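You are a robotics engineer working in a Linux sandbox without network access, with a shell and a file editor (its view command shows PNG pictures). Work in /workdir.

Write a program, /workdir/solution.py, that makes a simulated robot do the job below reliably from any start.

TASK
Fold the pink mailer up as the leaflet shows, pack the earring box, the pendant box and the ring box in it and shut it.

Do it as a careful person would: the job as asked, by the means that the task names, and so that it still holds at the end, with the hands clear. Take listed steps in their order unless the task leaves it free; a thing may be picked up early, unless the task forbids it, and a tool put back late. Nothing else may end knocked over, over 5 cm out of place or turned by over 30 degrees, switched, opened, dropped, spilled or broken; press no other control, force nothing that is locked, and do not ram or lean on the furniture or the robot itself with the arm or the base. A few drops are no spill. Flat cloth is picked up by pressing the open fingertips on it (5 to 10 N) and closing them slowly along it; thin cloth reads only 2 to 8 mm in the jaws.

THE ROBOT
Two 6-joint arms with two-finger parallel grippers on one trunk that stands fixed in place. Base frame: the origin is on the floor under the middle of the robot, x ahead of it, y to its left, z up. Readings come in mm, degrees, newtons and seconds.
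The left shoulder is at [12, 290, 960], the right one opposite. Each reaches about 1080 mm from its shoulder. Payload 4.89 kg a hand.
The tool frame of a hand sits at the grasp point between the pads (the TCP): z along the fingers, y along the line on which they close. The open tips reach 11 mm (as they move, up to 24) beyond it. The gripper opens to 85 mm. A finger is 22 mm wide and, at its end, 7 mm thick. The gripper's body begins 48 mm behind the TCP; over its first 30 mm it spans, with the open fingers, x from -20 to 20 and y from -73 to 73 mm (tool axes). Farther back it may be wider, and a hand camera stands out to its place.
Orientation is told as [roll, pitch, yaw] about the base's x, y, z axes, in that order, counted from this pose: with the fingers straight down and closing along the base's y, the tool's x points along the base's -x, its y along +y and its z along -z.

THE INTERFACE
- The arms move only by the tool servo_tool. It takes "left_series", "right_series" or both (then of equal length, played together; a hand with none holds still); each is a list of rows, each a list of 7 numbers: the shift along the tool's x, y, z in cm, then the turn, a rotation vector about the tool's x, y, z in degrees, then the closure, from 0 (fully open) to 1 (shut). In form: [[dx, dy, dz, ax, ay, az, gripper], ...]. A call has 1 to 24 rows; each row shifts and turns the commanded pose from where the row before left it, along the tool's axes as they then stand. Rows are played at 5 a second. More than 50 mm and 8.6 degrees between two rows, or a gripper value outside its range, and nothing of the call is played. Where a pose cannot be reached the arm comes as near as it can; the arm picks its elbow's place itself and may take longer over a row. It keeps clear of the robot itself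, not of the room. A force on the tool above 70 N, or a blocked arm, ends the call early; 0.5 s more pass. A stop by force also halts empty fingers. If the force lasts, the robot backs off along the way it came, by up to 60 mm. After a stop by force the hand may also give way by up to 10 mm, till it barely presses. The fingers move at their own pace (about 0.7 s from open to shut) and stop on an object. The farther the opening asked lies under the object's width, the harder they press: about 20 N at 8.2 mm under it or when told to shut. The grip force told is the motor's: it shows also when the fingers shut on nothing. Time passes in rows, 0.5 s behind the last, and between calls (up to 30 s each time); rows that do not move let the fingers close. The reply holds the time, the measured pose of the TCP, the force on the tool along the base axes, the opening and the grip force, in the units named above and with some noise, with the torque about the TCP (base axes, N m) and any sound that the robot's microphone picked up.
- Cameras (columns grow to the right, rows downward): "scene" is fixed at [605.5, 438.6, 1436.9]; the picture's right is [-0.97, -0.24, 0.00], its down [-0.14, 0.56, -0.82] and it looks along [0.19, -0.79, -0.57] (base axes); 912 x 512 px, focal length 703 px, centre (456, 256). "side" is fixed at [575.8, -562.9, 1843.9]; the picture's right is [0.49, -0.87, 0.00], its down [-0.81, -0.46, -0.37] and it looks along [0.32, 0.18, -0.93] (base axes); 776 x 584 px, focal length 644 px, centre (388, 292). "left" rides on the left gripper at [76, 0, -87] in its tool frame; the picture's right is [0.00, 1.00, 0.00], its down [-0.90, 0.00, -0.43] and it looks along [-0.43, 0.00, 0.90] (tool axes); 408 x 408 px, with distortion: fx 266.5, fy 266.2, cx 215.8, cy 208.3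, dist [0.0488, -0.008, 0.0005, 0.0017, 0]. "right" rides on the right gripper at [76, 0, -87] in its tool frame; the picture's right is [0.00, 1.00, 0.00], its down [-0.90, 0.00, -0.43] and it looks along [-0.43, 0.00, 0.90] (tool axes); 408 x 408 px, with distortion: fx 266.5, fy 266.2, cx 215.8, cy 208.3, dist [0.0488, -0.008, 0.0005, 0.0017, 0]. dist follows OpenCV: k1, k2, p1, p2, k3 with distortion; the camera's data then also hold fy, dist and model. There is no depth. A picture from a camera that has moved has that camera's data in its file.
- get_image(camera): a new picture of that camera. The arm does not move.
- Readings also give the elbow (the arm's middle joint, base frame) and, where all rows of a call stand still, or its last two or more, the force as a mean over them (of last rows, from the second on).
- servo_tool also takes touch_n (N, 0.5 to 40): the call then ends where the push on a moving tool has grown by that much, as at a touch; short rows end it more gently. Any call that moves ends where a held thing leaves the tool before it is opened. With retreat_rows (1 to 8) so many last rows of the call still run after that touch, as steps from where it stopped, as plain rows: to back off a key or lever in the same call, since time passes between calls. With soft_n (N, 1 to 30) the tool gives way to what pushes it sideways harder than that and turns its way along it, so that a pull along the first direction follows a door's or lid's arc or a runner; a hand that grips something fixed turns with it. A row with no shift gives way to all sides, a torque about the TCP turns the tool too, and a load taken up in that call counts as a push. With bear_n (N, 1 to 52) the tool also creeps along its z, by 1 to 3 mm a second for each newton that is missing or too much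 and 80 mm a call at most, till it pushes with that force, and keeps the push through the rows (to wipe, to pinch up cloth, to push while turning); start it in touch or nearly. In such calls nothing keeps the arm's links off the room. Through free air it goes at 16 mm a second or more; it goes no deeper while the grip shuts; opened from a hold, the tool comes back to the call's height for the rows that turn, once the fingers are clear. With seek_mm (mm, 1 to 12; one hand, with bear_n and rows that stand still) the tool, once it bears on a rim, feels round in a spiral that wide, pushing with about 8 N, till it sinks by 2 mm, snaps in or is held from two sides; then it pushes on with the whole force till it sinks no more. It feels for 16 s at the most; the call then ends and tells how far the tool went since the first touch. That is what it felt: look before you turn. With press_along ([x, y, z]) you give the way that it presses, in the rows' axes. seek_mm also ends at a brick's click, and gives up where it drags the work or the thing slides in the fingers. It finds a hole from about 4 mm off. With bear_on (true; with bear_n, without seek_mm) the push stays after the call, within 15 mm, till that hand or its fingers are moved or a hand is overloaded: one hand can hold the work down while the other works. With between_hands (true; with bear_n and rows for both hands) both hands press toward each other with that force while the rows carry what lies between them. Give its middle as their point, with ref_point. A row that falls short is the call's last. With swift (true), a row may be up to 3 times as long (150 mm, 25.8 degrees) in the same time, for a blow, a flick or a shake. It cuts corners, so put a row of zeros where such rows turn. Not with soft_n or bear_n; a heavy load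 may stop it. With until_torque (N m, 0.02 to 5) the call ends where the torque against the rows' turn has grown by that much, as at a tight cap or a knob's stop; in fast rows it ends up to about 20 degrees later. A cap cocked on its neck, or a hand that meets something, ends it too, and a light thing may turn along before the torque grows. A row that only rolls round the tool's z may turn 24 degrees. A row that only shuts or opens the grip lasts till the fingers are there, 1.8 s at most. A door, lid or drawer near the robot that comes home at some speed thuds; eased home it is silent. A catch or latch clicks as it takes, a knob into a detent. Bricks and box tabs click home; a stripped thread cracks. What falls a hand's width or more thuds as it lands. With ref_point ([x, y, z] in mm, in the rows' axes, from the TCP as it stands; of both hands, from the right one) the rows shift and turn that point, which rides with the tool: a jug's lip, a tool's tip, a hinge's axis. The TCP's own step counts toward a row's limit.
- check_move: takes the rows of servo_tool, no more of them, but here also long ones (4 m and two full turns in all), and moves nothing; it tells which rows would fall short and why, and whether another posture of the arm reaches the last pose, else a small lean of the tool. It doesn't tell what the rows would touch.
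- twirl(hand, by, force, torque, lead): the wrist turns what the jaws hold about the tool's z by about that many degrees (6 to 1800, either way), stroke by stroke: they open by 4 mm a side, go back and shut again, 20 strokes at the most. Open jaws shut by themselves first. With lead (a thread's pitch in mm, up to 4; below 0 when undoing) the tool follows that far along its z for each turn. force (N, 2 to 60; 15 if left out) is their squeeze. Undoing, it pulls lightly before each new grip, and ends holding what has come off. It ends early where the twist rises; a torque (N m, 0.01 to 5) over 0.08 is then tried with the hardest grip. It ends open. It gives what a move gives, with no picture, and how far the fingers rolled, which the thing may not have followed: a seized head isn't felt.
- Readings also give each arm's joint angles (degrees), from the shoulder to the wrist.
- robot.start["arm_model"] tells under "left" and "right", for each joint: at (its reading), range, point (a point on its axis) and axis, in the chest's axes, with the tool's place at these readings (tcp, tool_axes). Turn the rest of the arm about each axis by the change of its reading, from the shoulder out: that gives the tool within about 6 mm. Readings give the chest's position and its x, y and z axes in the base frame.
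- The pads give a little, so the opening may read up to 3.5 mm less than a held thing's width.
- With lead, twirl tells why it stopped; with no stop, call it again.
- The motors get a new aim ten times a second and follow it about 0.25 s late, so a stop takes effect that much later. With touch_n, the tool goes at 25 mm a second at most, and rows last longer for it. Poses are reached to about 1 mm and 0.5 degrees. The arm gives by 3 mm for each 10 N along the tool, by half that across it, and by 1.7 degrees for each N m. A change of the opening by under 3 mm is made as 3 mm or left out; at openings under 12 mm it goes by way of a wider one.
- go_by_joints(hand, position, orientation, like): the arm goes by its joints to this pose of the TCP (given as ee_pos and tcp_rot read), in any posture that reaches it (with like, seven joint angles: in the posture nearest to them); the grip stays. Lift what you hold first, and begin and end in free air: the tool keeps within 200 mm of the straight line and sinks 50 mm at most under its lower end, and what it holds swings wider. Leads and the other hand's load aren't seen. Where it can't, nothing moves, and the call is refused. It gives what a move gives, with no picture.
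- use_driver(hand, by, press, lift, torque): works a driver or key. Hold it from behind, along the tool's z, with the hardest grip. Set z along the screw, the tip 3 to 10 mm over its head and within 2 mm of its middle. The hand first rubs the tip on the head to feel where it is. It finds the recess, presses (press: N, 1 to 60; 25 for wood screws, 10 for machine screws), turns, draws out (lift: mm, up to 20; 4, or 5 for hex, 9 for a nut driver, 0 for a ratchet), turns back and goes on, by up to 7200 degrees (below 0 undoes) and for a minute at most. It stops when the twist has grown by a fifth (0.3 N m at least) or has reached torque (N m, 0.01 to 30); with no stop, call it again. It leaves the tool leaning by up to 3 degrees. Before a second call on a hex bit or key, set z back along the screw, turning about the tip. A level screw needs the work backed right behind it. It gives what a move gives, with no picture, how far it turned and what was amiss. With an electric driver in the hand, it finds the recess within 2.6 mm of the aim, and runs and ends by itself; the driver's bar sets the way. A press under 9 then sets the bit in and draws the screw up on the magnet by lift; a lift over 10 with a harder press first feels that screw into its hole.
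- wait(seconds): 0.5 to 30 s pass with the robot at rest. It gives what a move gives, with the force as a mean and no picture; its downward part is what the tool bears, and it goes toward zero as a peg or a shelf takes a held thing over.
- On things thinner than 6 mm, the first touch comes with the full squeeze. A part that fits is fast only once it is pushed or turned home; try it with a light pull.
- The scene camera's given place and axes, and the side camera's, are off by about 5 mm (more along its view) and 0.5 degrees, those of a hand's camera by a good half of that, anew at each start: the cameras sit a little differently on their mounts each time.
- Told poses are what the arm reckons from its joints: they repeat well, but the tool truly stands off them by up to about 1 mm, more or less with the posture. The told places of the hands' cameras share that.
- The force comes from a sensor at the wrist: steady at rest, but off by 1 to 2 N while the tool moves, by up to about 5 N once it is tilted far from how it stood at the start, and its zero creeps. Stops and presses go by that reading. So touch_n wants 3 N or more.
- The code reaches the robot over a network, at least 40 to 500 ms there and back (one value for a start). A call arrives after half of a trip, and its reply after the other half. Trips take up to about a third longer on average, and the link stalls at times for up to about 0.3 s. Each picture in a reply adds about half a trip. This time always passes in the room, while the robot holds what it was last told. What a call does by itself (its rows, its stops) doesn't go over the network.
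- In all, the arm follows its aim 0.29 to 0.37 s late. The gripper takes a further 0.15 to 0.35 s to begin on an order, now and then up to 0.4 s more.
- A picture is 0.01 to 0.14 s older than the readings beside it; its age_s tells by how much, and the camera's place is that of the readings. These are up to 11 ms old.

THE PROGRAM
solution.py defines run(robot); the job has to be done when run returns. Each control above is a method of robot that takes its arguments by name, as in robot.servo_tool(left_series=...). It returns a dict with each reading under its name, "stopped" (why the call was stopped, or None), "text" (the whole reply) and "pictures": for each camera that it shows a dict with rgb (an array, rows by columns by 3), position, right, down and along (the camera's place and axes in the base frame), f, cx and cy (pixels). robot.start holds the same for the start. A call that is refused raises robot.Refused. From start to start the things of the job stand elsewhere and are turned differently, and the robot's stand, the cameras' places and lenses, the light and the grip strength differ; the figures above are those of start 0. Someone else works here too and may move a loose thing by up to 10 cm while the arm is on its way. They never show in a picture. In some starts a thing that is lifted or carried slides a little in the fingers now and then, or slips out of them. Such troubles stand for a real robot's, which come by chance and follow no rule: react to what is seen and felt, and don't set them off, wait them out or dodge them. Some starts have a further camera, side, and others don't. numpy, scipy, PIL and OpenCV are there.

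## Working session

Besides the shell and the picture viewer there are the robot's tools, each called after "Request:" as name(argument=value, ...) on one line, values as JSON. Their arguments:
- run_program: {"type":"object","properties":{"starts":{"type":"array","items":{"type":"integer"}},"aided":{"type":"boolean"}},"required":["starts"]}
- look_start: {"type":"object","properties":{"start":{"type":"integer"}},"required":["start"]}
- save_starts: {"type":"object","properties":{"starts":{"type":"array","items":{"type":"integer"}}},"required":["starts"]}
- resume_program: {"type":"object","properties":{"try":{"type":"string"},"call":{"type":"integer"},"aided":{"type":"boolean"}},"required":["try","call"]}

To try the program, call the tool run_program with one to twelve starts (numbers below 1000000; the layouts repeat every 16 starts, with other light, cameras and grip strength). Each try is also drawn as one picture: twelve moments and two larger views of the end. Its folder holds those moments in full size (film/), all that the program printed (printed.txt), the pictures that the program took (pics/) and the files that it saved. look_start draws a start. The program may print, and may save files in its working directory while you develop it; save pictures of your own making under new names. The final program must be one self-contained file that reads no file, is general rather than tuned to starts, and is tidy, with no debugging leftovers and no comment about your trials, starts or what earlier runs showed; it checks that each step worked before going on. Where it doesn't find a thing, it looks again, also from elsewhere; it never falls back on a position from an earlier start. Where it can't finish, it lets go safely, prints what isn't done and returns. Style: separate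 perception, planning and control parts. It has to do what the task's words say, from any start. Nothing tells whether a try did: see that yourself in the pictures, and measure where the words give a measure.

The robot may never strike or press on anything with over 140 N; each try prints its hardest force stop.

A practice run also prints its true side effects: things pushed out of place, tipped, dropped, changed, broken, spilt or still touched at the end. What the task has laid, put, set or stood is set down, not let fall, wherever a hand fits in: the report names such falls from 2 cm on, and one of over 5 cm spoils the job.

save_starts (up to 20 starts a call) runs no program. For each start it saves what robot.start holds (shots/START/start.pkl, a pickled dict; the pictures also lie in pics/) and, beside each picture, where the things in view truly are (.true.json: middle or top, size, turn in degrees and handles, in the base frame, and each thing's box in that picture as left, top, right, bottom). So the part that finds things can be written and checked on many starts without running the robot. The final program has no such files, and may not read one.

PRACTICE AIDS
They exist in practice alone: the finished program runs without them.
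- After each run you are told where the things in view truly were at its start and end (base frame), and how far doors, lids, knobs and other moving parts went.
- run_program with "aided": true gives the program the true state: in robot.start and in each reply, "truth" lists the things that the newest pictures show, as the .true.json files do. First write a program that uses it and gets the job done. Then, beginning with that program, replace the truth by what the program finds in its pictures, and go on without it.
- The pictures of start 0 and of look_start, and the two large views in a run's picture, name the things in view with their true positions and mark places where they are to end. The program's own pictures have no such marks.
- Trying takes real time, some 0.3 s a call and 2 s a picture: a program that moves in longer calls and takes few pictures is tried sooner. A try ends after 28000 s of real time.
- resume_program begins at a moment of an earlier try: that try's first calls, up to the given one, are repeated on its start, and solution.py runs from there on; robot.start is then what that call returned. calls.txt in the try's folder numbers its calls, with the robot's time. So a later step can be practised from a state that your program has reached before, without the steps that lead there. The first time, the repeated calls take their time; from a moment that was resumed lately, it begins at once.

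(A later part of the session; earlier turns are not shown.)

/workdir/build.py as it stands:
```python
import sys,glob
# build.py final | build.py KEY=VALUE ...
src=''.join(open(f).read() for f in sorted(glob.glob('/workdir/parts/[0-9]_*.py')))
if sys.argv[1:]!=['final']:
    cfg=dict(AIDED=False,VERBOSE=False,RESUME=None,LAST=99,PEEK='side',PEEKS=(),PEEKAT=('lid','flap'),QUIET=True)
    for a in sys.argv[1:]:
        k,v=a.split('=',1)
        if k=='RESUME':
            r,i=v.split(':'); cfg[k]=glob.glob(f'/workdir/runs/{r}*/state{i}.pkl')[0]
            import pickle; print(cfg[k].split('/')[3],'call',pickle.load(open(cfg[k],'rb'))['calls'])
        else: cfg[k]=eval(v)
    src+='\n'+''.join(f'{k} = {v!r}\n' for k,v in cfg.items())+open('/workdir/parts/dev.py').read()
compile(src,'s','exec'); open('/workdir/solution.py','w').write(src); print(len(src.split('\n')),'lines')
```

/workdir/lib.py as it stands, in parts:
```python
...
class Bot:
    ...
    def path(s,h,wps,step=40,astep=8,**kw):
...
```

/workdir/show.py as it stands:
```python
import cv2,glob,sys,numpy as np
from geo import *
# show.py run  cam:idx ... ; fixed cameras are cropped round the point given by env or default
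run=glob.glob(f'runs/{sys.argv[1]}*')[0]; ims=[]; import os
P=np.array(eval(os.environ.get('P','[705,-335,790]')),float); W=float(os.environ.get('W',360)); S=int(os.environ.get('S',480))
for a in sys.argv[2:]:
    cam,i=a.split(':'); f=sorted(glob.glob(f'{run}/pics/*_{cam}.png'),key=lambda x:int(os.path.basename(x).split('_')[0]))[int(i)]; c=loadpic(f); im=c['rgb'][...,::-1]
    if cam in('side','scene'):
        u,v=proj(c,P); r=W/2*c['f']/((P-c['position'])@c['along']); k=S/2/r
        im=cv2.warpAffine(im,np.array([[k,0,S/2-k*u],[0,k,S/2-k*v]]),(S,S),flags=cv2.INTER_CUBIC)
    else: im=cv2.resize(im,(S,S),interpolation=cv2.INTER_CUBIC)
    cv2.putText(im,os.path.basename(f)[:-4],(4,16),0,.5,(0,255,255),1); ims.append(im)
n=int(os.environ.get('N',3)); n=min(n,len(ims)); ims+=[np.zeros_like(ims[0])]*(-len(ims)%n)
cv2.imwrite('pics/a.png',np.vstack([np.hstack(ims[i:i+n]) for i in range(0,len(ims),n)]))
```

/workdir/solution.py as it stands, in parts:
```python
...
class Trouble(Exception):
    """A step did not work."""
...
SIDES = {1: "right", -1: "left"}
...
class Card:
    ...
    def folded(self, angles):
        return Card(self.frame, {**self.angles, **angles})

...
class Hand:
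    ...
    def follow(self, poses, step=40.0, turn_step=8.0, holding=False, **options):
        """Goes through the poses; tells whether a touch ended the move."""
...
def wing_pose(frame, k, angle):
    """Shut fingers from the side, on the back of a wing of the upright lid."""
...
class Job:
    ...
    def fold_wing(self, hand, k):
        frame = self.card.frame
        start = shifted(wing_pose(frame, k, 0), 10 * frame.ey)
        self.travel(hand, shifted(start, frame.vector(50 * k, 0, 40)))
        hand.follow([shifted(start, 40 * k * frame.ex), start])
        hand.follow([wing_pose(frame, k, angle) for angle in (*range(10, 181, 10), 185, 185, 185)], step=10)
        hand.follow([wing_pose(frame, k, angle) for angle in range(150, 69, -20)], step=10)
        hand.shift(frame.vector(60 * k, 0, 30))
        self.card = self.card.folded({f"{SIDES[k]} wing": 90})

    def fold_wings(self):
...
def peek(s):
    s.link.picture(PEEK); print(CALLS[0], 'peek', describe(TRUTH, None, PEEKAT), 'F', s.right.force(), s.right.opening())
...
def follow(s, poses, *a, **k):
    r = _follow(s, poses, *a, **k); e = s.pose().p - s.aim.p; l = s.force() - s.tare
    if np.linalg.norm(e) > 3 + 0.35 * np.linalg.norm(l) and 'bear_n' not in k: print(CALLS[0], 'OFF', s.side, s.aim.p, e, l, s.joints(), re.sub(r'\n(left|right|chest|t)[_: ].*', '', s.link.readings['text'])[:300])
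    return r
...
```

Request:
resume_program(try="053_start0", call=256, aided=true)

```text
start 0: the program ran to its end; ended at 769 s after 107 calls; force stops 0; side effects: none; picture: runs/054_start0/film.png
truly, at the start (base frame, mm): pink mailer middle [824.0, -364.0, 741.0], turned -86.0 degrees; earring box middle [960.0, -184.0, 750.0], turned 140.0 degrees; pink mailer inside top [828.0, -364.0, 743.0], turned -86.0 degrees; pendant box middle [887.0, -96.0, 749.0], turned 177.0 degrees; ring box middle [795.0, -104.0, 752.0], turned 12.0 degrees; polish jar middle [755.0, 15.0, 760.0], turned -90.0 degrees; cleaner bottle middle [755.0, -42.0, 773.0], turned -90.0 degrees; pink mailer front wall middle [751.0, -370.0, 741.0], turned to 0.0 degrees (shut 90.0, open 0.0); pink mailer right front ear middle [760.0, -470.0, 741.0], turned to -0.0 degrees (shut 90.0, open 0.0); pink mailer left front ear middle [744.0, -269.0, 741.0], turned to -0.0 degrees (shut 90.0, open 0.0); wax stick middle [813.0, 15.0, 763.0], turned -90.0 degrees; ear back tin middle [817.0, -42.0, 760.0], turned -90.0 degrees; dusting brush middle [865.0, 15.0, 772.0], turned -90.0 degrees; pink mailer right outer wall middle [832.0, -472.0, 741.0], turned to -0.0 degrees (shut 90.0, open 0.0); pink mailer left outer wall middle [815.0, -257.0, 741.0], turned to -0.0 degrees (shut 90.0, open 0.0); pink mailer right wall top middle [834.0, -499.0, 741.0], turned to -0.0 degrees (shut 90.0, open 0.0)
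truly, at the end (base frame, mm): pink mailer middle [706.0, -335.0, 741.0], turned -91.0 degrees; earring box middle [714.0, -376.0, 753.0], turned 179.0 degrees; pink mailer inside top [710.0, -335.0, 743.0], turned -91.0 degrees; pendant box middle [711.0, -289.0, 752.0], turned 89.0 degrees; ring box middle [848.0, -764.0, 752.0], turned 2.0 degrees; pink mailer tuck flap middle [740.0, -336.0, 893.0], turned to 67.6 degrees (shut 90.0, open 0.0); pink mailer lid middle [757.0, -336.0, 837.0], turned to -1.3 degrees (shut 90.0, open 0.0); pink mailer right lid wing middle [739.0, -409.0, 838.0], turned to 85.5 degrees (shut 90.0, open 0.0); pink mailer left lid wing middle [741.0, -262.0, 838.0], turned to 86.2 degrees (shut 90.0, open 0.0); pink mailer front wall middle [657.0, -334.0, 765.0], turned to 89.7 degrees (shut 90.0, open 0.0); pink mailer right wall top middle [705.0, -415.0, 789.0], turned to 92.7 degrees (shut 90.0, open 0.0); pink mailer left wall top middle [707.0, -255.0, 789.0], turned to 94.8 degrees (shut 90.0, open 0.0); pink mailer right inner wall middle [705.0, -411.0, 766.0], turned to 86.5 degrees (shut 90.0, open 0.0); pink mailer left inner wall middle [707.0, -259.0, 766.0], turned to 84.3 degrees (shut 90.0, open 0.0); pink mailer back wall middle [755.0, -336.0, 766.0], turned to 89.4 degrees (shut 90.0, open 0.0); pink mailer right outer wall middle [705.0, -418.0, 766.0], turned to 89.4 degrees (shut 90.0, open 0.0)
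truly, parts that move: pink mailer front wall turns from 90 (shut) to 0 (open) degrees: 0 at the start, 0 to 90 on the way, 89.7 at the end; pink mailer right front ear turns from 90 (shut) to 0 (open) degrees: -0 at the start, -0 to 92.7 on the way, 89.4 at the end; pink mailer left front ear turns from 90 (shut) to 0 (open) degrees: -0 at the start, -0 to 90.5 on the way, 89.4 at the end; pink mailer right outer wall turns from 90 (shut) to 0 (open) degrees: -0 at the start, -0 to 90.5 on the way, 89.4 at the end; pink mailer left outer wall turns from 90 (shut) to 0 (open) degrees: -0 at the start, -0 to 90.5 on the way, 89.4 at the end; pink mailer right wall top turns from 90 (shut) to 0 (open) degrees: -0 at the start, -0 to 99 on the way, 92.7 at the end; pink mailer tuck flap turns from 90 (shut) to 0 (open) degrees: 67.9 at the start, 67.6 to 67.9 on the way, 67.6 at the end; pink mailer lid turns from 90 (shut) to 0 (open) degrees: 0 at the start, -7.5 to 0 on the way, -1.3 at the end
 706. -338.] -90.0 t0 lw=0 lid=-2 rw=86 F [2.4 2.3 0.5] 0.0
270 card 0.79 [ 705. -337.] -91.0 t0 err [1.  0.5] 0.3 rw=86(90)
9.5
280 peek [ 706. -337.] -91.0 t0 lw=86 lid=-1 rw=86 F [ 1.  -2.1  4.1] 9.5
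289 card 0.60 [ 706. -338.] -91.0 t0 lw=86 lid=-1 rw=86
291 card 0.78 [ 706. -338.] -91.0 t0 err [0.1 0.2] 0.0 lw=86(85) lid=-1(-2) rw=86(117)
== 8 packing the boxes call 291 
295 card 0.63 [ 706. -338.] -91.0 t0 err [0.3 3.9] 0.2 rw=86(117)
297 earr 0.80 [ 701.  -745.2] (array([-1. , -1.2]), 0.0) 0
51.2
True [ 2.  -0.1 -0.1]
307 peek [ 706. -337.] -91.0 t0 lw=86 lid=-1 rw=86 | earr [14.8  9.3 13. ] 0 t0 F [ 1.2 -0.4 -0.2] 59.1
309 card 0.82 [ 706. -337.] -91.0 t0 err [1.9 1.3] 0.3 rw=86(117) | earr [14.8  9.3 13. ] 0 t0
False
316 card 0.80 [ 706. -337.] -91.0 t0 err [1.9 1. ] 0.4 rw=86(117) | earr [41.9  8.7 13. ] 0 t0
320 card 0.61 [ 706. -337.] -91.0 t0  | earr [41.9  8.7 13. ] 0 t0
322 card 0.80 [ 706. -337.] -91.0 t0 err [1.4 0.4] -0.0 rw=86(117) | earr [41.9  8.7 13. ] 0 t0
324 pend 0.76 [ 700. -660.] (array([-1., -1.]), -0.5) 0
39.5
True [ 2.2  0.4 10.1]
334 peek [ 706. -335.] -91.0 t0 lw=86 lid=-1 rw=86 | earr [40.9  8.7 13. ] 0 t0 | pend [-30.1   3.5  12. ] 1 t0 F [ 1.3 -1.  -0.5] 47.6
336 card 0.80 [ 706. -335.] -91.0 t0 err [1.2 0.9] 0.2 rw=86(117) | earr [40.9  8.7 13. ] 0 t0 | pend [-30.1   3.5  12. ] 1 t0
False
343 card 0.82 [ 706. -335.] -91.0 t0 err [1.2 1.4] 0.2 rw=86(117) | earr [40.9  8.7 13. ] 0 t0 | pend [-46.1   4.2  12. ] 0 t0
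343 pend 0.82 [ 710.5 -290.8] (array([-0.5, -1.8]), 0.0) 0
347 card 0.61 [ 706. -335.] -91.0 t0  | earr [40.9  8.7 13. ] 0 t0 | pend [-46.1   4.2  12. ] 0 t0
349 card 0.78 [ 706. -335.] -91.0 t0 err [1.  0.4] -0.1 rw=86(117) | earr [40.9  8.7 13. ] 0 t0 | pend [-46.1   4.2  12. ] 0 t0
351 ring 0.85 [ 785.5 -744.5] (array([-1.5, -1.5]), 0.0) 0
0.0
False [0. 0. 0.]
361 peek [ 706. -335.] -91.0 t0 lw=86 lid=-1 rw=86 | earr [40.9  8.7 13. ] 0 t0 | pend [-46.1   4.2  12. ] 0 t0 F [1.  0.2 0. ] 45.1
363 card 0.81 [ 706. -335.] -91.0 t0 err [1.3 1. ] 0.2 rw=86(117) | earr [40.9  8.7 13. ] 0 t0 | pend [-46.1   4.2  12. ] 0 t0
363 ring 0.00 None None 0
363 Traceback (most recent call last):
  File "solution.py", line 1699, in run
    boxes={n: (b.o, b.yaw) for n, b in job.boxes.items()}, aims=[tuple(h.aim) for h in (job.left, job.right)], start={k: v for k, v in robot.start.items() if k not in ('pictures', 'truth')}), open(f'state{i}.pkl', 'wb'))
               ^^^
AttributeError: 'NoneType' object has no attribute 'o'
```

```bash
cd /workdir && python3 build.py RESUME=053_start0:7 LAST=7 "PEEK='side'" "PEEKAT=('left wing','right wing','lid')"; python3 - <<'EOF'
s=open('/workdir/solution.py').read()
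s=s.replace('''        hand.follow([wing_pose(frame, k, angle) for angle in (*range(10, 181, 10), 185, 185, 185)], step=10)
''','''        hand.follow([wing_pose(frame, k, angle) for angle in range(10, 141, 10)], step=10); self.peek()
        for angle in (160, 175, 185, 195, 205):
            hand.follow([wing_pose(frame, k, angle)] * 3, step=10); self.peek()
''').replace('''        self.card = self.card.folded({f"{SIDES[k]} wing": 90})
''','''        self.peek(); raise Trouble('x')
''')
open('/workdir/solution.py','w').write(s)
EOF
```

```text
053_start0 call 256
1720 lines
```

Request:
resume_program(try="053_start0", call=256, aided=true)

```text
start 0: the program ran to its end; ended at 591 s after 18 calls; force stops 0; side effects: mailer left side is still touched; mailer left inner is still touched; picture: runs/055_start0/film.png
truly, at the start (base frame, mm): pink mailer middle [824.0, -364.0, 741.0], turned -86.0 degrees; earring box middle [960.0, -184.0, 750.0], turned 140.0 degrees; pink mailer inside top [828.0, -364.0, 743.0], turned -86.0 degrees; pendant box middle [887.0, -96.0, 749.0], turned 177.0 degrees; ring box middle [795.0, -104.0, 752.0], turned 12.0 degrees; polish jar middle [755.0, 15.0, 760.0], turned -90.0 degrees; cleaner bottle middle [755.0, -42.0, 773.0], turned -90.0 degrees; pink mailer front wall middle [751.0, -370.0, 741.0], turned to 0.0 degrees (shut 90.0, open 0.0); pink mailer right front ear middle [760.0, -470.0, 741.0], turned to -0.0 degrees (shut 90.0, open 0.0); pink mailer left front ear middle [744.0, -269.0, 741.0], turned to -0.0 degrees (shut 90.0, open 0.0); wax stick middle [813.0, 15.0, 763.0], turned -90.0 degrees; ear back tin middle [817.0, -42.0, 760.0], turned -90.0 degrees; dusting brush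 middle [865.0, 15.0, 772.0], turned -90.0 degrees; pink mailer right outer wall middle [832.0, -472.0, 741.0], turned to -0.0 degrees (shut 90.0, open 0.0); pink mailer left outer wall middle [815.0, -257.0, 741.0], turned to -0.0 degrees (shut 90.0, open 0.0); pink mailer right wall top middle [834.0, -499.0, 741.0], turned to -0.0 degrees (shut 90.0, open 0.0)
truly, at the end (base frame, mm): pink mailer middle [706.0, -337.0, 742.0], turned -90.0 degrees; earring box middle [702.0, -744.0, 750.0], turned 180.0 degrees; pink mailer inside top [710.0, -337.0, 743.0], turned -90.0 degrees; pendant box middle [701.0, -659.0, 749.0], turned 90.0 degrees; ring box middle [787.0, -743.0, 752.0], turned 1.0 degrees; pink mailer left wall top middle [706.0, -257.0, 789.0], turned to 93.5 degrees (shut 90.0, open 0.0); pink mailer left front ear middle [678.0, -257.0, 764.0], turned to 89.4 degrees (shut 90.0, open 0.0); pink mailer left inner wall middle [706.0, -260.0, 766.0], turned to 87.1 degrees (shut 90.0, open 0.0); pink mailer left outer wall middle [706.0, -254.0, 766.0], turned to 89.7 degrees (shut 90.0, open 0.0); pink mailer left back ear middle [735.0, -257.0, 764.0], turned to 89.4 degrees (shut 90.0, open 0.0); pink mailer left lid wing middle [758.0, -249.0, 838.0], turned to 0.1 degrees (shut 90.0, open 0.0); pink mailer front wall middle [657.0, -337.0, 765.0], turned to 89.6 degrees (shut 90.0, open 0.0); pink mailer back wall middle [755.0, -338.0, 766.0], turned to 89.2 degrees (shut 90.0, open 0.0); pink mailer right lid wing middle [740.0, -407.0, 838.0], turned to 97.6 degrees (shut 90.0, open 0.0); pink mailer lid middle [757.0, -338.0, 837.0], turned to -1.5 degrees (shut 90.0, open 0.0); pink mailer right wall top middle [705.0, -418.0, 789.0],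 turned to 94.3 degrees (shut 90.0, open 0.0)
truly, parts that move: pink mailer front wall turns from 90 (shut) to 0 (open) degrees: 0 at the start, 0 to 89.6 on the way, 89.6 at the end; pink mailer right front ear turns from 90 (shut) to 0 (open) degrees: -0 at the start, -0 to -0 on the way, -0 at the end; pink mailer left front ear turns from 90 (shut) to 0 (open) degrees: -0 at the start, -0 to 90 on the way, 89.4 at the end; pink mailer right outer wall turns from 90 (shut) to 0 (open) degrees: -0 at the start, -0 to 89.4 on the way, 89.4 at the end; pink mailer left outer wall turns from 90 (shut) to 0 (open) degrees: -0 at the start, -0 to 90.5 on the way, 89.7 at the end; pink mailer right wall top turns from 90 (shut) to 0 (open) degrees: -0 at the start, -0 to 94.3 on the way, 94.3 at the end; pink mailer left wall top turns from 90 (shut) to 0 (open) degrees: 93.9 at the start, 93.5 to 93.9 on the way, 93.5 at the end; pink mailer left inner wall turns from 90 (shut) to 0 (open) degrees: 86.7 at the start, 86.7 to 87.1 on the way, 87.1 at the end
== 7 folding the wings call 256 
261 peek [ 706. -337.] -90.0 t1 lw=0 lid=-1 rw=132 F [ 2.1 -0.9  0.8] 0.0
263 peek [ 706. -337.] -90.0 t1 lid=-3 rw=148 F [1.3 0.1 0.8] 0.0
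265 peek [ 706. -337.] -90.0 t1 lid=-5 rw=156 F [0.9 0.2 0.4] 0.0
267 peek [ 707. -337.] -90.0 t1 lid=-7 rw=162 F [-0.1  1.1  0.1] 0.0
269 peek [ 707. -337.] -89.0 t1 lid=-9 rw=165 F [-0.4  1.2  0.7] 0.0
271 peek [ 707. -337.] -89.0 t1 lid=-10 rw=172 F [-0.1  0.5 -0.3] 0.0
274 peek [ 706. -337.] -90.0 t0 lw=0 lid=-2 rw=98 F [2.2 1.2 0.7] 0.0
274 TROUBLE x ['fold_wings', 'fold_wing']
```

```bash
cd /workdir && P=[750,-400,850] W=200 N=3 S=400 python3 show.py 055 side:-7 side:-5 side:-4 side:-3 side:-2 side:-1
```

```text
(no output)
```

View /workdir/pics/a.png

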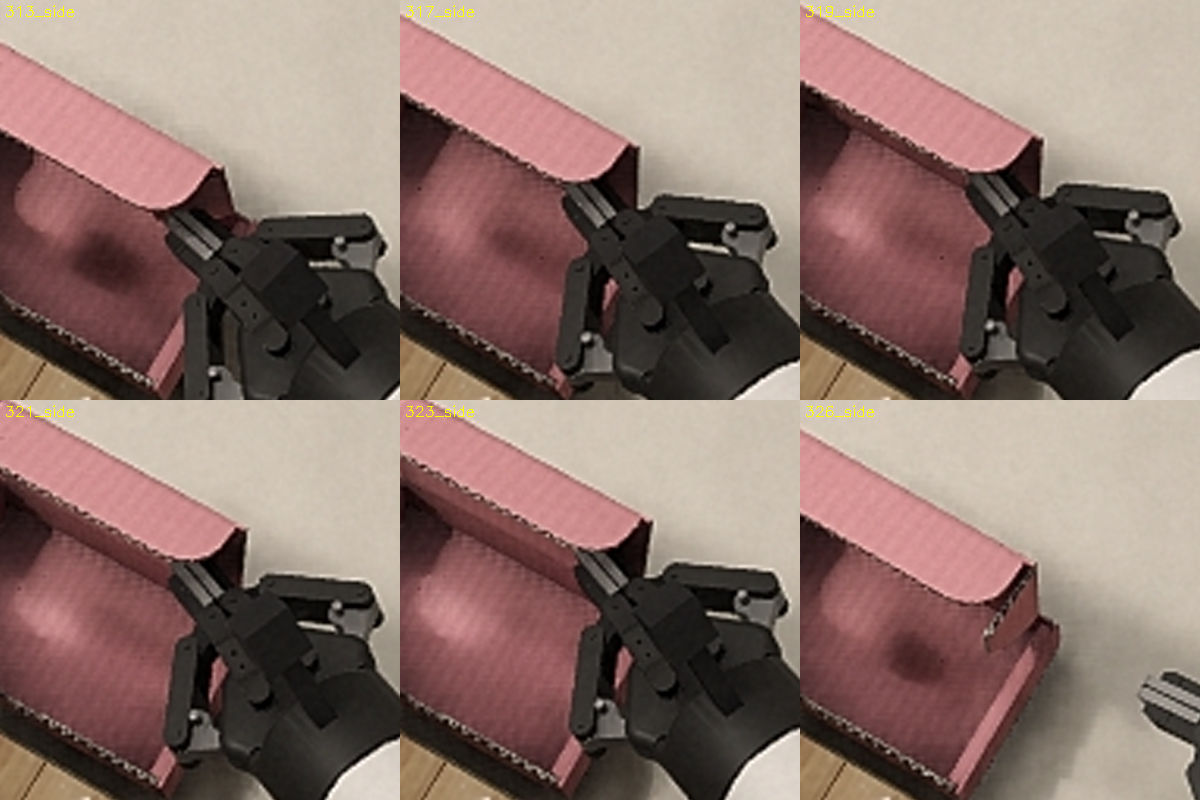

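```bash
cd /workdir && ls runs/054_start0/ && cat > t.py <<'EOF'
from pt import *
import os
from geo import loadpic
fs=sorted(glob.glob('runs/054_start0/pics/*_right.json'),key=lambda x:int(os.path.basename(x).split('_')[0])); 
for f in fs: print(os.path.basename(f),np.round(json.load(open(f))['position']))
EOF
python3 t.py; grep -n "def loadpic" -A8 geo.py; cat runs/054_start0/pics/$(ls runs/054_start0/pics | grep json | tail -1)
```

```text
calls.txt
film
film.png
pics
printed.txt
rec.pkl
solution.py
state7.pkl
state8.pkl
307_right.json [ 596. -558. 1027.]
314_right.json [ 732. -555.  986.]
322_right.json [ 597. -560. 1026.]
332_right.json [ 581. -416.  833.]
340_right.json [ 650. -338. 1116.]
342_right.json [ 599. -560. 1028.]
344_right.json [ 725. -639. 1037.]
346_right.json [ 650. -339. 1117.]
348_right.json [ 598. -560. 1027.]
350_right.json [ 571. -746.  985.]
361_right.json [ 548. -350.  908.]
363_right.json [ 570. -338.  988.]
370_right.json [ 567. -340.  987.]
372_right.json [ 650. -338. 1116.]
374_right.json [ 598. -561. 1027.]
376_right.json [ 727. -640. 1037.]
378_right.json [ 570. -659.  985.]
389_right.json [ 545. -292.  921.]
391_right.json [ 565. -338.  988.]
398_right.json [ 566. -336.  987.]
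400_right.json [ 650. -337. 1116.]
403_right.json [ 599. -557. 1027.]
405_right.json [ 727. -638. 1037.]
407_right.json [ 656. -744.  984.]
417_right.json [ 544. -327.  926.]
419_right.json [ 566. -336.  988.]
29:def loadpic(p):
30-    c=json.load(open(p[:-4]+'.json')); c['rgb']=cv2.imread(p)[...,::-1].copy(); return c
31-def save(p,rgb): cv2.imwrite(p,np.ascontiguousarray(rgb[...,::-1]))
{"position": [566.2, -335.9, 988.4], "right": [-0.004, 1.0, -0.0017], "down": [0.7622, 0.0041, 0.6473], "along": [0.6472, 0.0013, -0.7622], "f": 266.5, "cx": 215.8, "cy": 208.3, "fy": 266.2, "dist": [0.0488, -0.008, 0.0005, 0.0017, 0], "model": "radial", "age_s": 0.083}
```

```bash
cd /workdir; ls; wc -l parts/*; cat parts/1_base.py
```

```text
__pycache__
boxtest.py
build.py
card.py
dump.py
gaps.py
geo.py
kin.py
lib.py
ov.py
parts
pics
probe.npy
pt.py
reach.py
runs
search1.py
search2.py
shots
show.py
solution.py
start0
t.py
  293 parts/1_base.py
  407 parts/2_perception.py
  207 parts/3_control.py
  281 parts/4_planning.py
  429 parts/5_job.py
   93 parts/dev.py
 1710 total
"""Folds the pink mailer, packs the three jewellery boxes in it and shuts it.

A flat panel cannot be picked off the table, and a crease keeps only part of a
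fold.  So the blank is first turned so that its ears, side walls and tuck flap
hang over the table's edge, where they are creased.  It is then put together in
the leaflet's order, packed and shut.  Lengths are in mm, angles in degrees.
"""
import math
import re
from collections import namedtuple
from contextlib import suppress

import cv2
import numpy as np
from scipy.spatial.transform import Rotation


# =============================================================================
# Geometry
# =============================================================================

UP = np.array([0.0, 0.0, 1.0])
Pose = namedtuple("Pose", "p R w")  # TCP, tool axes as columns, opening


class Trouble(Exception):
    """A step did not work."""


def sind(angle):
    return math.sin(math.radians(angle))


def cosd(angle):
    return math.cos(math.radians(angle))


def wrap(angle, period=360.0):
    return (angle + period / 2) % period - period / 2


def unit(vector):
    vector = np.asarray(vector, float)
    return vector / np.linalg.norm(vector)


def turn(axis, angle):
    """Rotation matrix about a unit axis."""
    x, y, z = axis
    cross = np.array([[0, -z, y], [z, 0, -x], [-y, x, 0]], float)
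    return np.eye(3) + sind(angle) * cross + (1 - cosd(angle)) * cross @ cross


def rotation_vector(R):
    return np.degrees(Rotation.from_matrix(R).as_rotvec())


def rotation_matrix(vector):
    return Rotation.from_rotvec(np.radians(vector)).as_matrix()


def tool_axes(fingers, camera_side):
    """Tool axes from the fingers' direction and the side that the camera is on."""
    z = unit(fingers)
    x = unit(np.asarray(camera_side, float) - z * np.dot(camera_side, z))
    return np.stack([x, np.cross(z, x), z], axis=1)


def leaning(azimuth, tilt, camera_below=True):
    """Tool axes with the fingers down, leaning by tilt toward the azimuth."""
    ahead = np.array([cosd(azimuth), sind(azimuth), 0.0])
    top = ahead * cosd(tilt) + UP * sind(tilt)
    return tool_axes(ahead * sind(tilt) - UP * cosd(tilt), -top if camera_below else top)


def shifted(pose, shift, w=None):
    return Pose(pose.p + shift, pose.R, pose.w if w is None else w)


def rolled(pose, angle):
    return Pose(pose.p, pose.R @ turn(UP, angle), pose.w)


class Frame:
    """A level frame with its origin at o, turned by yaw about the vertical."""

    def __init__(self, x, y, z, yaw):
        self.o = np.array([x, y, z], float)
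        self.yaw = float(yaw)
        self.R = turn(UP, yaw)
        self.ex, self.ey = self.R[:, 0], self.R[:, 1]

    def __call__(self, x, y, z=0.0):
        return self.o + self.vector(x, y, z)

    def vector(self, x, y, z=0.0):
        return self.R @ np.array([x, y, z], float)

    def local(self, points):
        return (np.asarray(points) - self.o) @ self.R

    def toward(self, other, share):
        return Frame(*(self.o + (other.o - self.o) * share), self.yaw + (other.yaw - self.yaw) * share)

    def near(self, other, distance, angle):
        return np.linalg.norm(self.o - other.o) <= distance and abs(wrap(self.yaw - other.yaw)) <= angle


# =============================================================================
# Models of the mailer, the boxes and the robot
# =============================================================================

# The mailer's frame has its origin under the middle of the floor, Y toward the
# lid and X toward the right side wall.  Hinge angles are 0 in the flat blank.
THICKNESS = 2.9
HINGE_Z = THICKNESS / 2
BLANK_MIDDLE = (0.0, 47.0)
SIDES = {1: "right", -1: "left"}
ENDS = {1: "back", -1: "front"}
Panel = namedtuple("Panel", "parent hinge outward outline")


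def blank_panels():
    def mirrored(half):
        return half + [(-x, y) for x, y in reversed(half)]

    notch = [(11.0, -97.0), (9.5, -91.5), (5.5, -87.5)]
    rounding = [(67.3, 213.5), (65.2, 220.4), (62, 225.4), (55, 231), (47, 233.6)]
    panels = {
        "floor": Panel(None, None, None, mirrored([(83, -49), (83, 49)])),
        "front wall": Panel("floor", (0, -49), (0, -1), mirrored([(80.5, -49), (80.5, -97)] + notch)),
        "back wall": Panel("floor", (0, 49), (0, 1), mirrored([(80.5, 49), (80.5, 97)])),
        "lid": Panel("back wall", (0, 97), (0, 1), mirrored([(72.3, 97), (72.3, 191.5)])),
        "flap": Panel("lid", (0, 191.5), (0, 1), mirrored([(67.3, 191.5)] + rounding)),
    }
    for k, side in SIDES.items():
        def add(name, parent, hinge, outline, s=1):
            panels[f"{side} {name}"] = Panel(parent, (k * hinge, 0), (k, 0), [(k * x, s * y) for x, y in outline])

        for s, end in ENDS.items():
            add(f"{end} ear", f"{end} wall", 80.5, [(80.5, 52.5), (125, 52.5), (125, 79), (100, 93.7), (80.5, 95)], s)
        add("outer wall", "floor", 83, [(83, -50.3), (131.5, -50.3), (131.5, 50.3), (83, 50.3)])
        add("wall top", f"{side} outer wall", 131.5, [(131.5, -46.5), (138.3, -46.5), (138.3, 46.5), (131.5, 46.5)])
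        add("inner wall", f"{side} wall top", 138.3,
            [(138.3, -46), (184, -43.5), (184, -10), (186.8, -7), (186.8, 7), (184, 10), (184, 43.5), (138.3, 46)])
        add("wing", "lid", 72.3,
            [(72.3, 99), (79, 99.5), (89.2, 107.4), (97.9, 117.2), (111, 139), (111, 171.3), (72.3, 185.3)])
    return panels


PANELS = blank_panels()
# the hinges that the rolled side walls lock, and their angles
LOCKED = {"front wall": 89.5, "back wall": 89.5,
          **{f"{side} {part}": angle for side in SIDES.values() for part, angle in
             (("front ear", 89.5), ("back ear", 89.5), ("outer wall", 89.5), ("wall top", 92.5), ("inner wall", 87.0))}}


class Card:
    """The mailer as it stands: its frame and its hinge angles."""

    def __init__(self, frame, angles=None):
        self.frame = frame
        self.angles = dict(angles or {})
        self._placed = {"floor": (frame.R, frame.o)}

    def angle(self, name):
        return self.angles.get(name, 0.0)

    def folded(self, angles):
        return Card(self.frame, {**self.angles, **angles})

    def moved(self, frame):
        return Card(frame, self.angles)

    def placed(self, name):
        """Rotation and shift that take a panel from the flat blank to the base frame."""
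        if name not in self._placed:
            parent, hinge, outward, _ = PANELS[name]
            R, t = self.placed(parent)
            fold = turn((outward[1], -outward[0], 0), self.angle(name))
            pivot = np.array([*hinge, HINGE_Z])
            self._placed[name] = R @ fold, R @ (pivot - fold @ pivot) + t
        return self._placed[name]

    def point(self, name, x, y, z=HINGE_Z):
        R, t = self.placed(name)
        return R @ np.array([x, y, z]) + t


# size, place along the mailer's X, and the pads' height over the box's foot
BoxKind = namedtuple("BoxKind", "size slot grip_height")
BOXES = {
    "earring box": BoxKind((52.0, 52.0, 20.0), 41.8, 6.0),
    "pendant box": BoxKind((40.0, 66.0, 18.0), -47.8, 4.0),
    "ring box": BoxKind((38.0, 38.0, 24.0), -6.0, 11.0),
}

FULL_OPENING = 85.0
PAD_THICKNESS = 7.5
PAD_HALF_WIDTH = 11.0


def tip_reach(w):
    """How far the fingertips stand beyond the TCP at an opening."""
    return math.sqrt(57.5 ** 2 - (w / 2 - 5.6) ** 2) - 33.8


def hand_spheres(pose):
    """Spheres (x, y, z, radius) that cover the gripper, its camera and the flange."""
    half, tip, shut = pose.w / 2, tip_reach(pose.w), 1 - pose.w / FULL_OPENING
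    spheres = [(0, 0, -85, 30), (0, 0, -110, 40), (0, 0, -135, 42), (0, 0, -165, 42), (0, 0, -200, 44),
               (0, 0, -242, 48), (0, 0, -270, 46), (82, 0, -100, 24), (58, 0, -115, 13),
               (-45, 0, -100, 20), (-45, 0, -122, 20)]
    for s in (-1, 1):
        joint = np.array([0, s * (half + 18), tip - 51])
        knuckle = np.array([0, s * (55 - 6 * shut), 24 * shut - 90])
        spheres += [(x, s * (half + 4), tip - z, 4.5) for x in (-7, 0, 7) for z in (4, 12, 20, 28, 34)]
        spheres += [(0, s * (half + 5), tip - 24, 11), (0, s * (half + 10), tip - 38, 14), (*joint, 15),
                    (*(joint + knuckle) / 2, 16), (*knuckle, 16)]
        spheres += [(x, s * (half + 13) / 2, (tip - 123) / 2, 11) for x in (-9, 9)]
    spheres = np.array(spheres, float)
    return np.c_[spheres[:, :3] @ pose.R.T + pose.p, spheres[:, 3]]


def sphere_gap(a, b):
    return (np.linalg.norm(a[:, None, :3] - b[None, :, :3], axis=2) - a[:, None, 3] - b[None, :, 3]).min()


class Arm:
    """Kinematics of one arm, from the model in the start readings."""

    def __init__(self, start, side):
        model = start["arm_model"][side]
        chest, origin = np.array(start["chest axes"]).T, np.array(start["chest position"])
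        self.moving = [i for i, (low, high) in enumerate(model["range"]) if high > low]
        self.zero = np.array(model["at"])[self.moving]
        self.limits = np.array(model["range"])[self.moving]
        self.points = np.array(model["point"])[self.moving] @ chest.T + origin
        self.axes = [unit(chest @ model["axis"][i]) for i in self.moving]
        self.tcp = chest @ model["tcp"] + origin
        self.tool = chest @ np.array(model["tool_axes"]).T

    def forward(self, joints):
        """TCP, tool axes, and a point on each joint's axis and that axis."""
        R, t, points, axes = np.eye(3), np.zeros(3), [], []
        for point, axis, angle in zip(self.points, self.axes, joints - self.zero):
            points.append(R @ point + t)
            axes.append(R @ axis)
            step = turn(axis, angle)
            R, t = R @ step, R @ (point - step @ point) + t
        return R @ self.tcp + t, R @ self.tool, np.array(points), np.array(axes)

    def inverse(self, pose, joints):
        """Joint angles near the given ones that reach the pose, or None."""
        for _ in range(60):
            p, R, points, axes = self.forward(joints)
            error = np.r_[pose.p - p, 300 * np.radians(rotation_vector(pose.R @ R.T))]
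            if np.linalg.norm(error) < 0.5:
                return joints
            J = np.vstack([np.cross(axes, p - points).T, 300 * axes.T])
            step = np.degrees(np.linalg.solve(J.T @ J + 100 * np.eye(len(joints)), J.T @ error))
            joints = np.clip(joints + step * min(1, 20 / abs(step).max()), *self.limits.T)
        return None

    def track(self, poses):
        """Joint angles along the poses, or None if the arm cannot follow them."""
        for roll in (0, -120, 120):
            course = [np.r_[self.zero[:-1], roll]]
            for pose in poses:
                course.append(self.inverse(pose, course[-1]))
                if course[-1] is None:
                    break
            else:
                return np.array(course[1:])
        return None

    def strain(self, poses):
        """By how many degrees a way folds the arm too far on itself, or stretches it too far."""
        course = self.track(poses)
        if course is None:
            return math.inf
        elbow, wrist = course[:, 2], course[:, 3]
        return max((elbow + 0.3 * np.maximum(0, wrist - 220)).max() - 155, 20 - elbow.min())

    def spheres(self, joints):
        """Spheres that cover the forearm and the wrist."""
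        p, R, points, _ = self.forward(joints)
        elbow, wrist, bend, flange = points[2], points[3], points[4], p - 242 * R[:, 2]
        links = ((elbow, wrist), (wrist + 0.3 * (wrist - bend), bend), (bend + 0.3 * (bend - flange), flange))
        centres = np.vstack([np.linspace(a, b, int(np.linalg.norm(a - b) / 30) + 2) for a, b in links])
        return np.c_[centres, np.full(len(centres), 48.0)]
```

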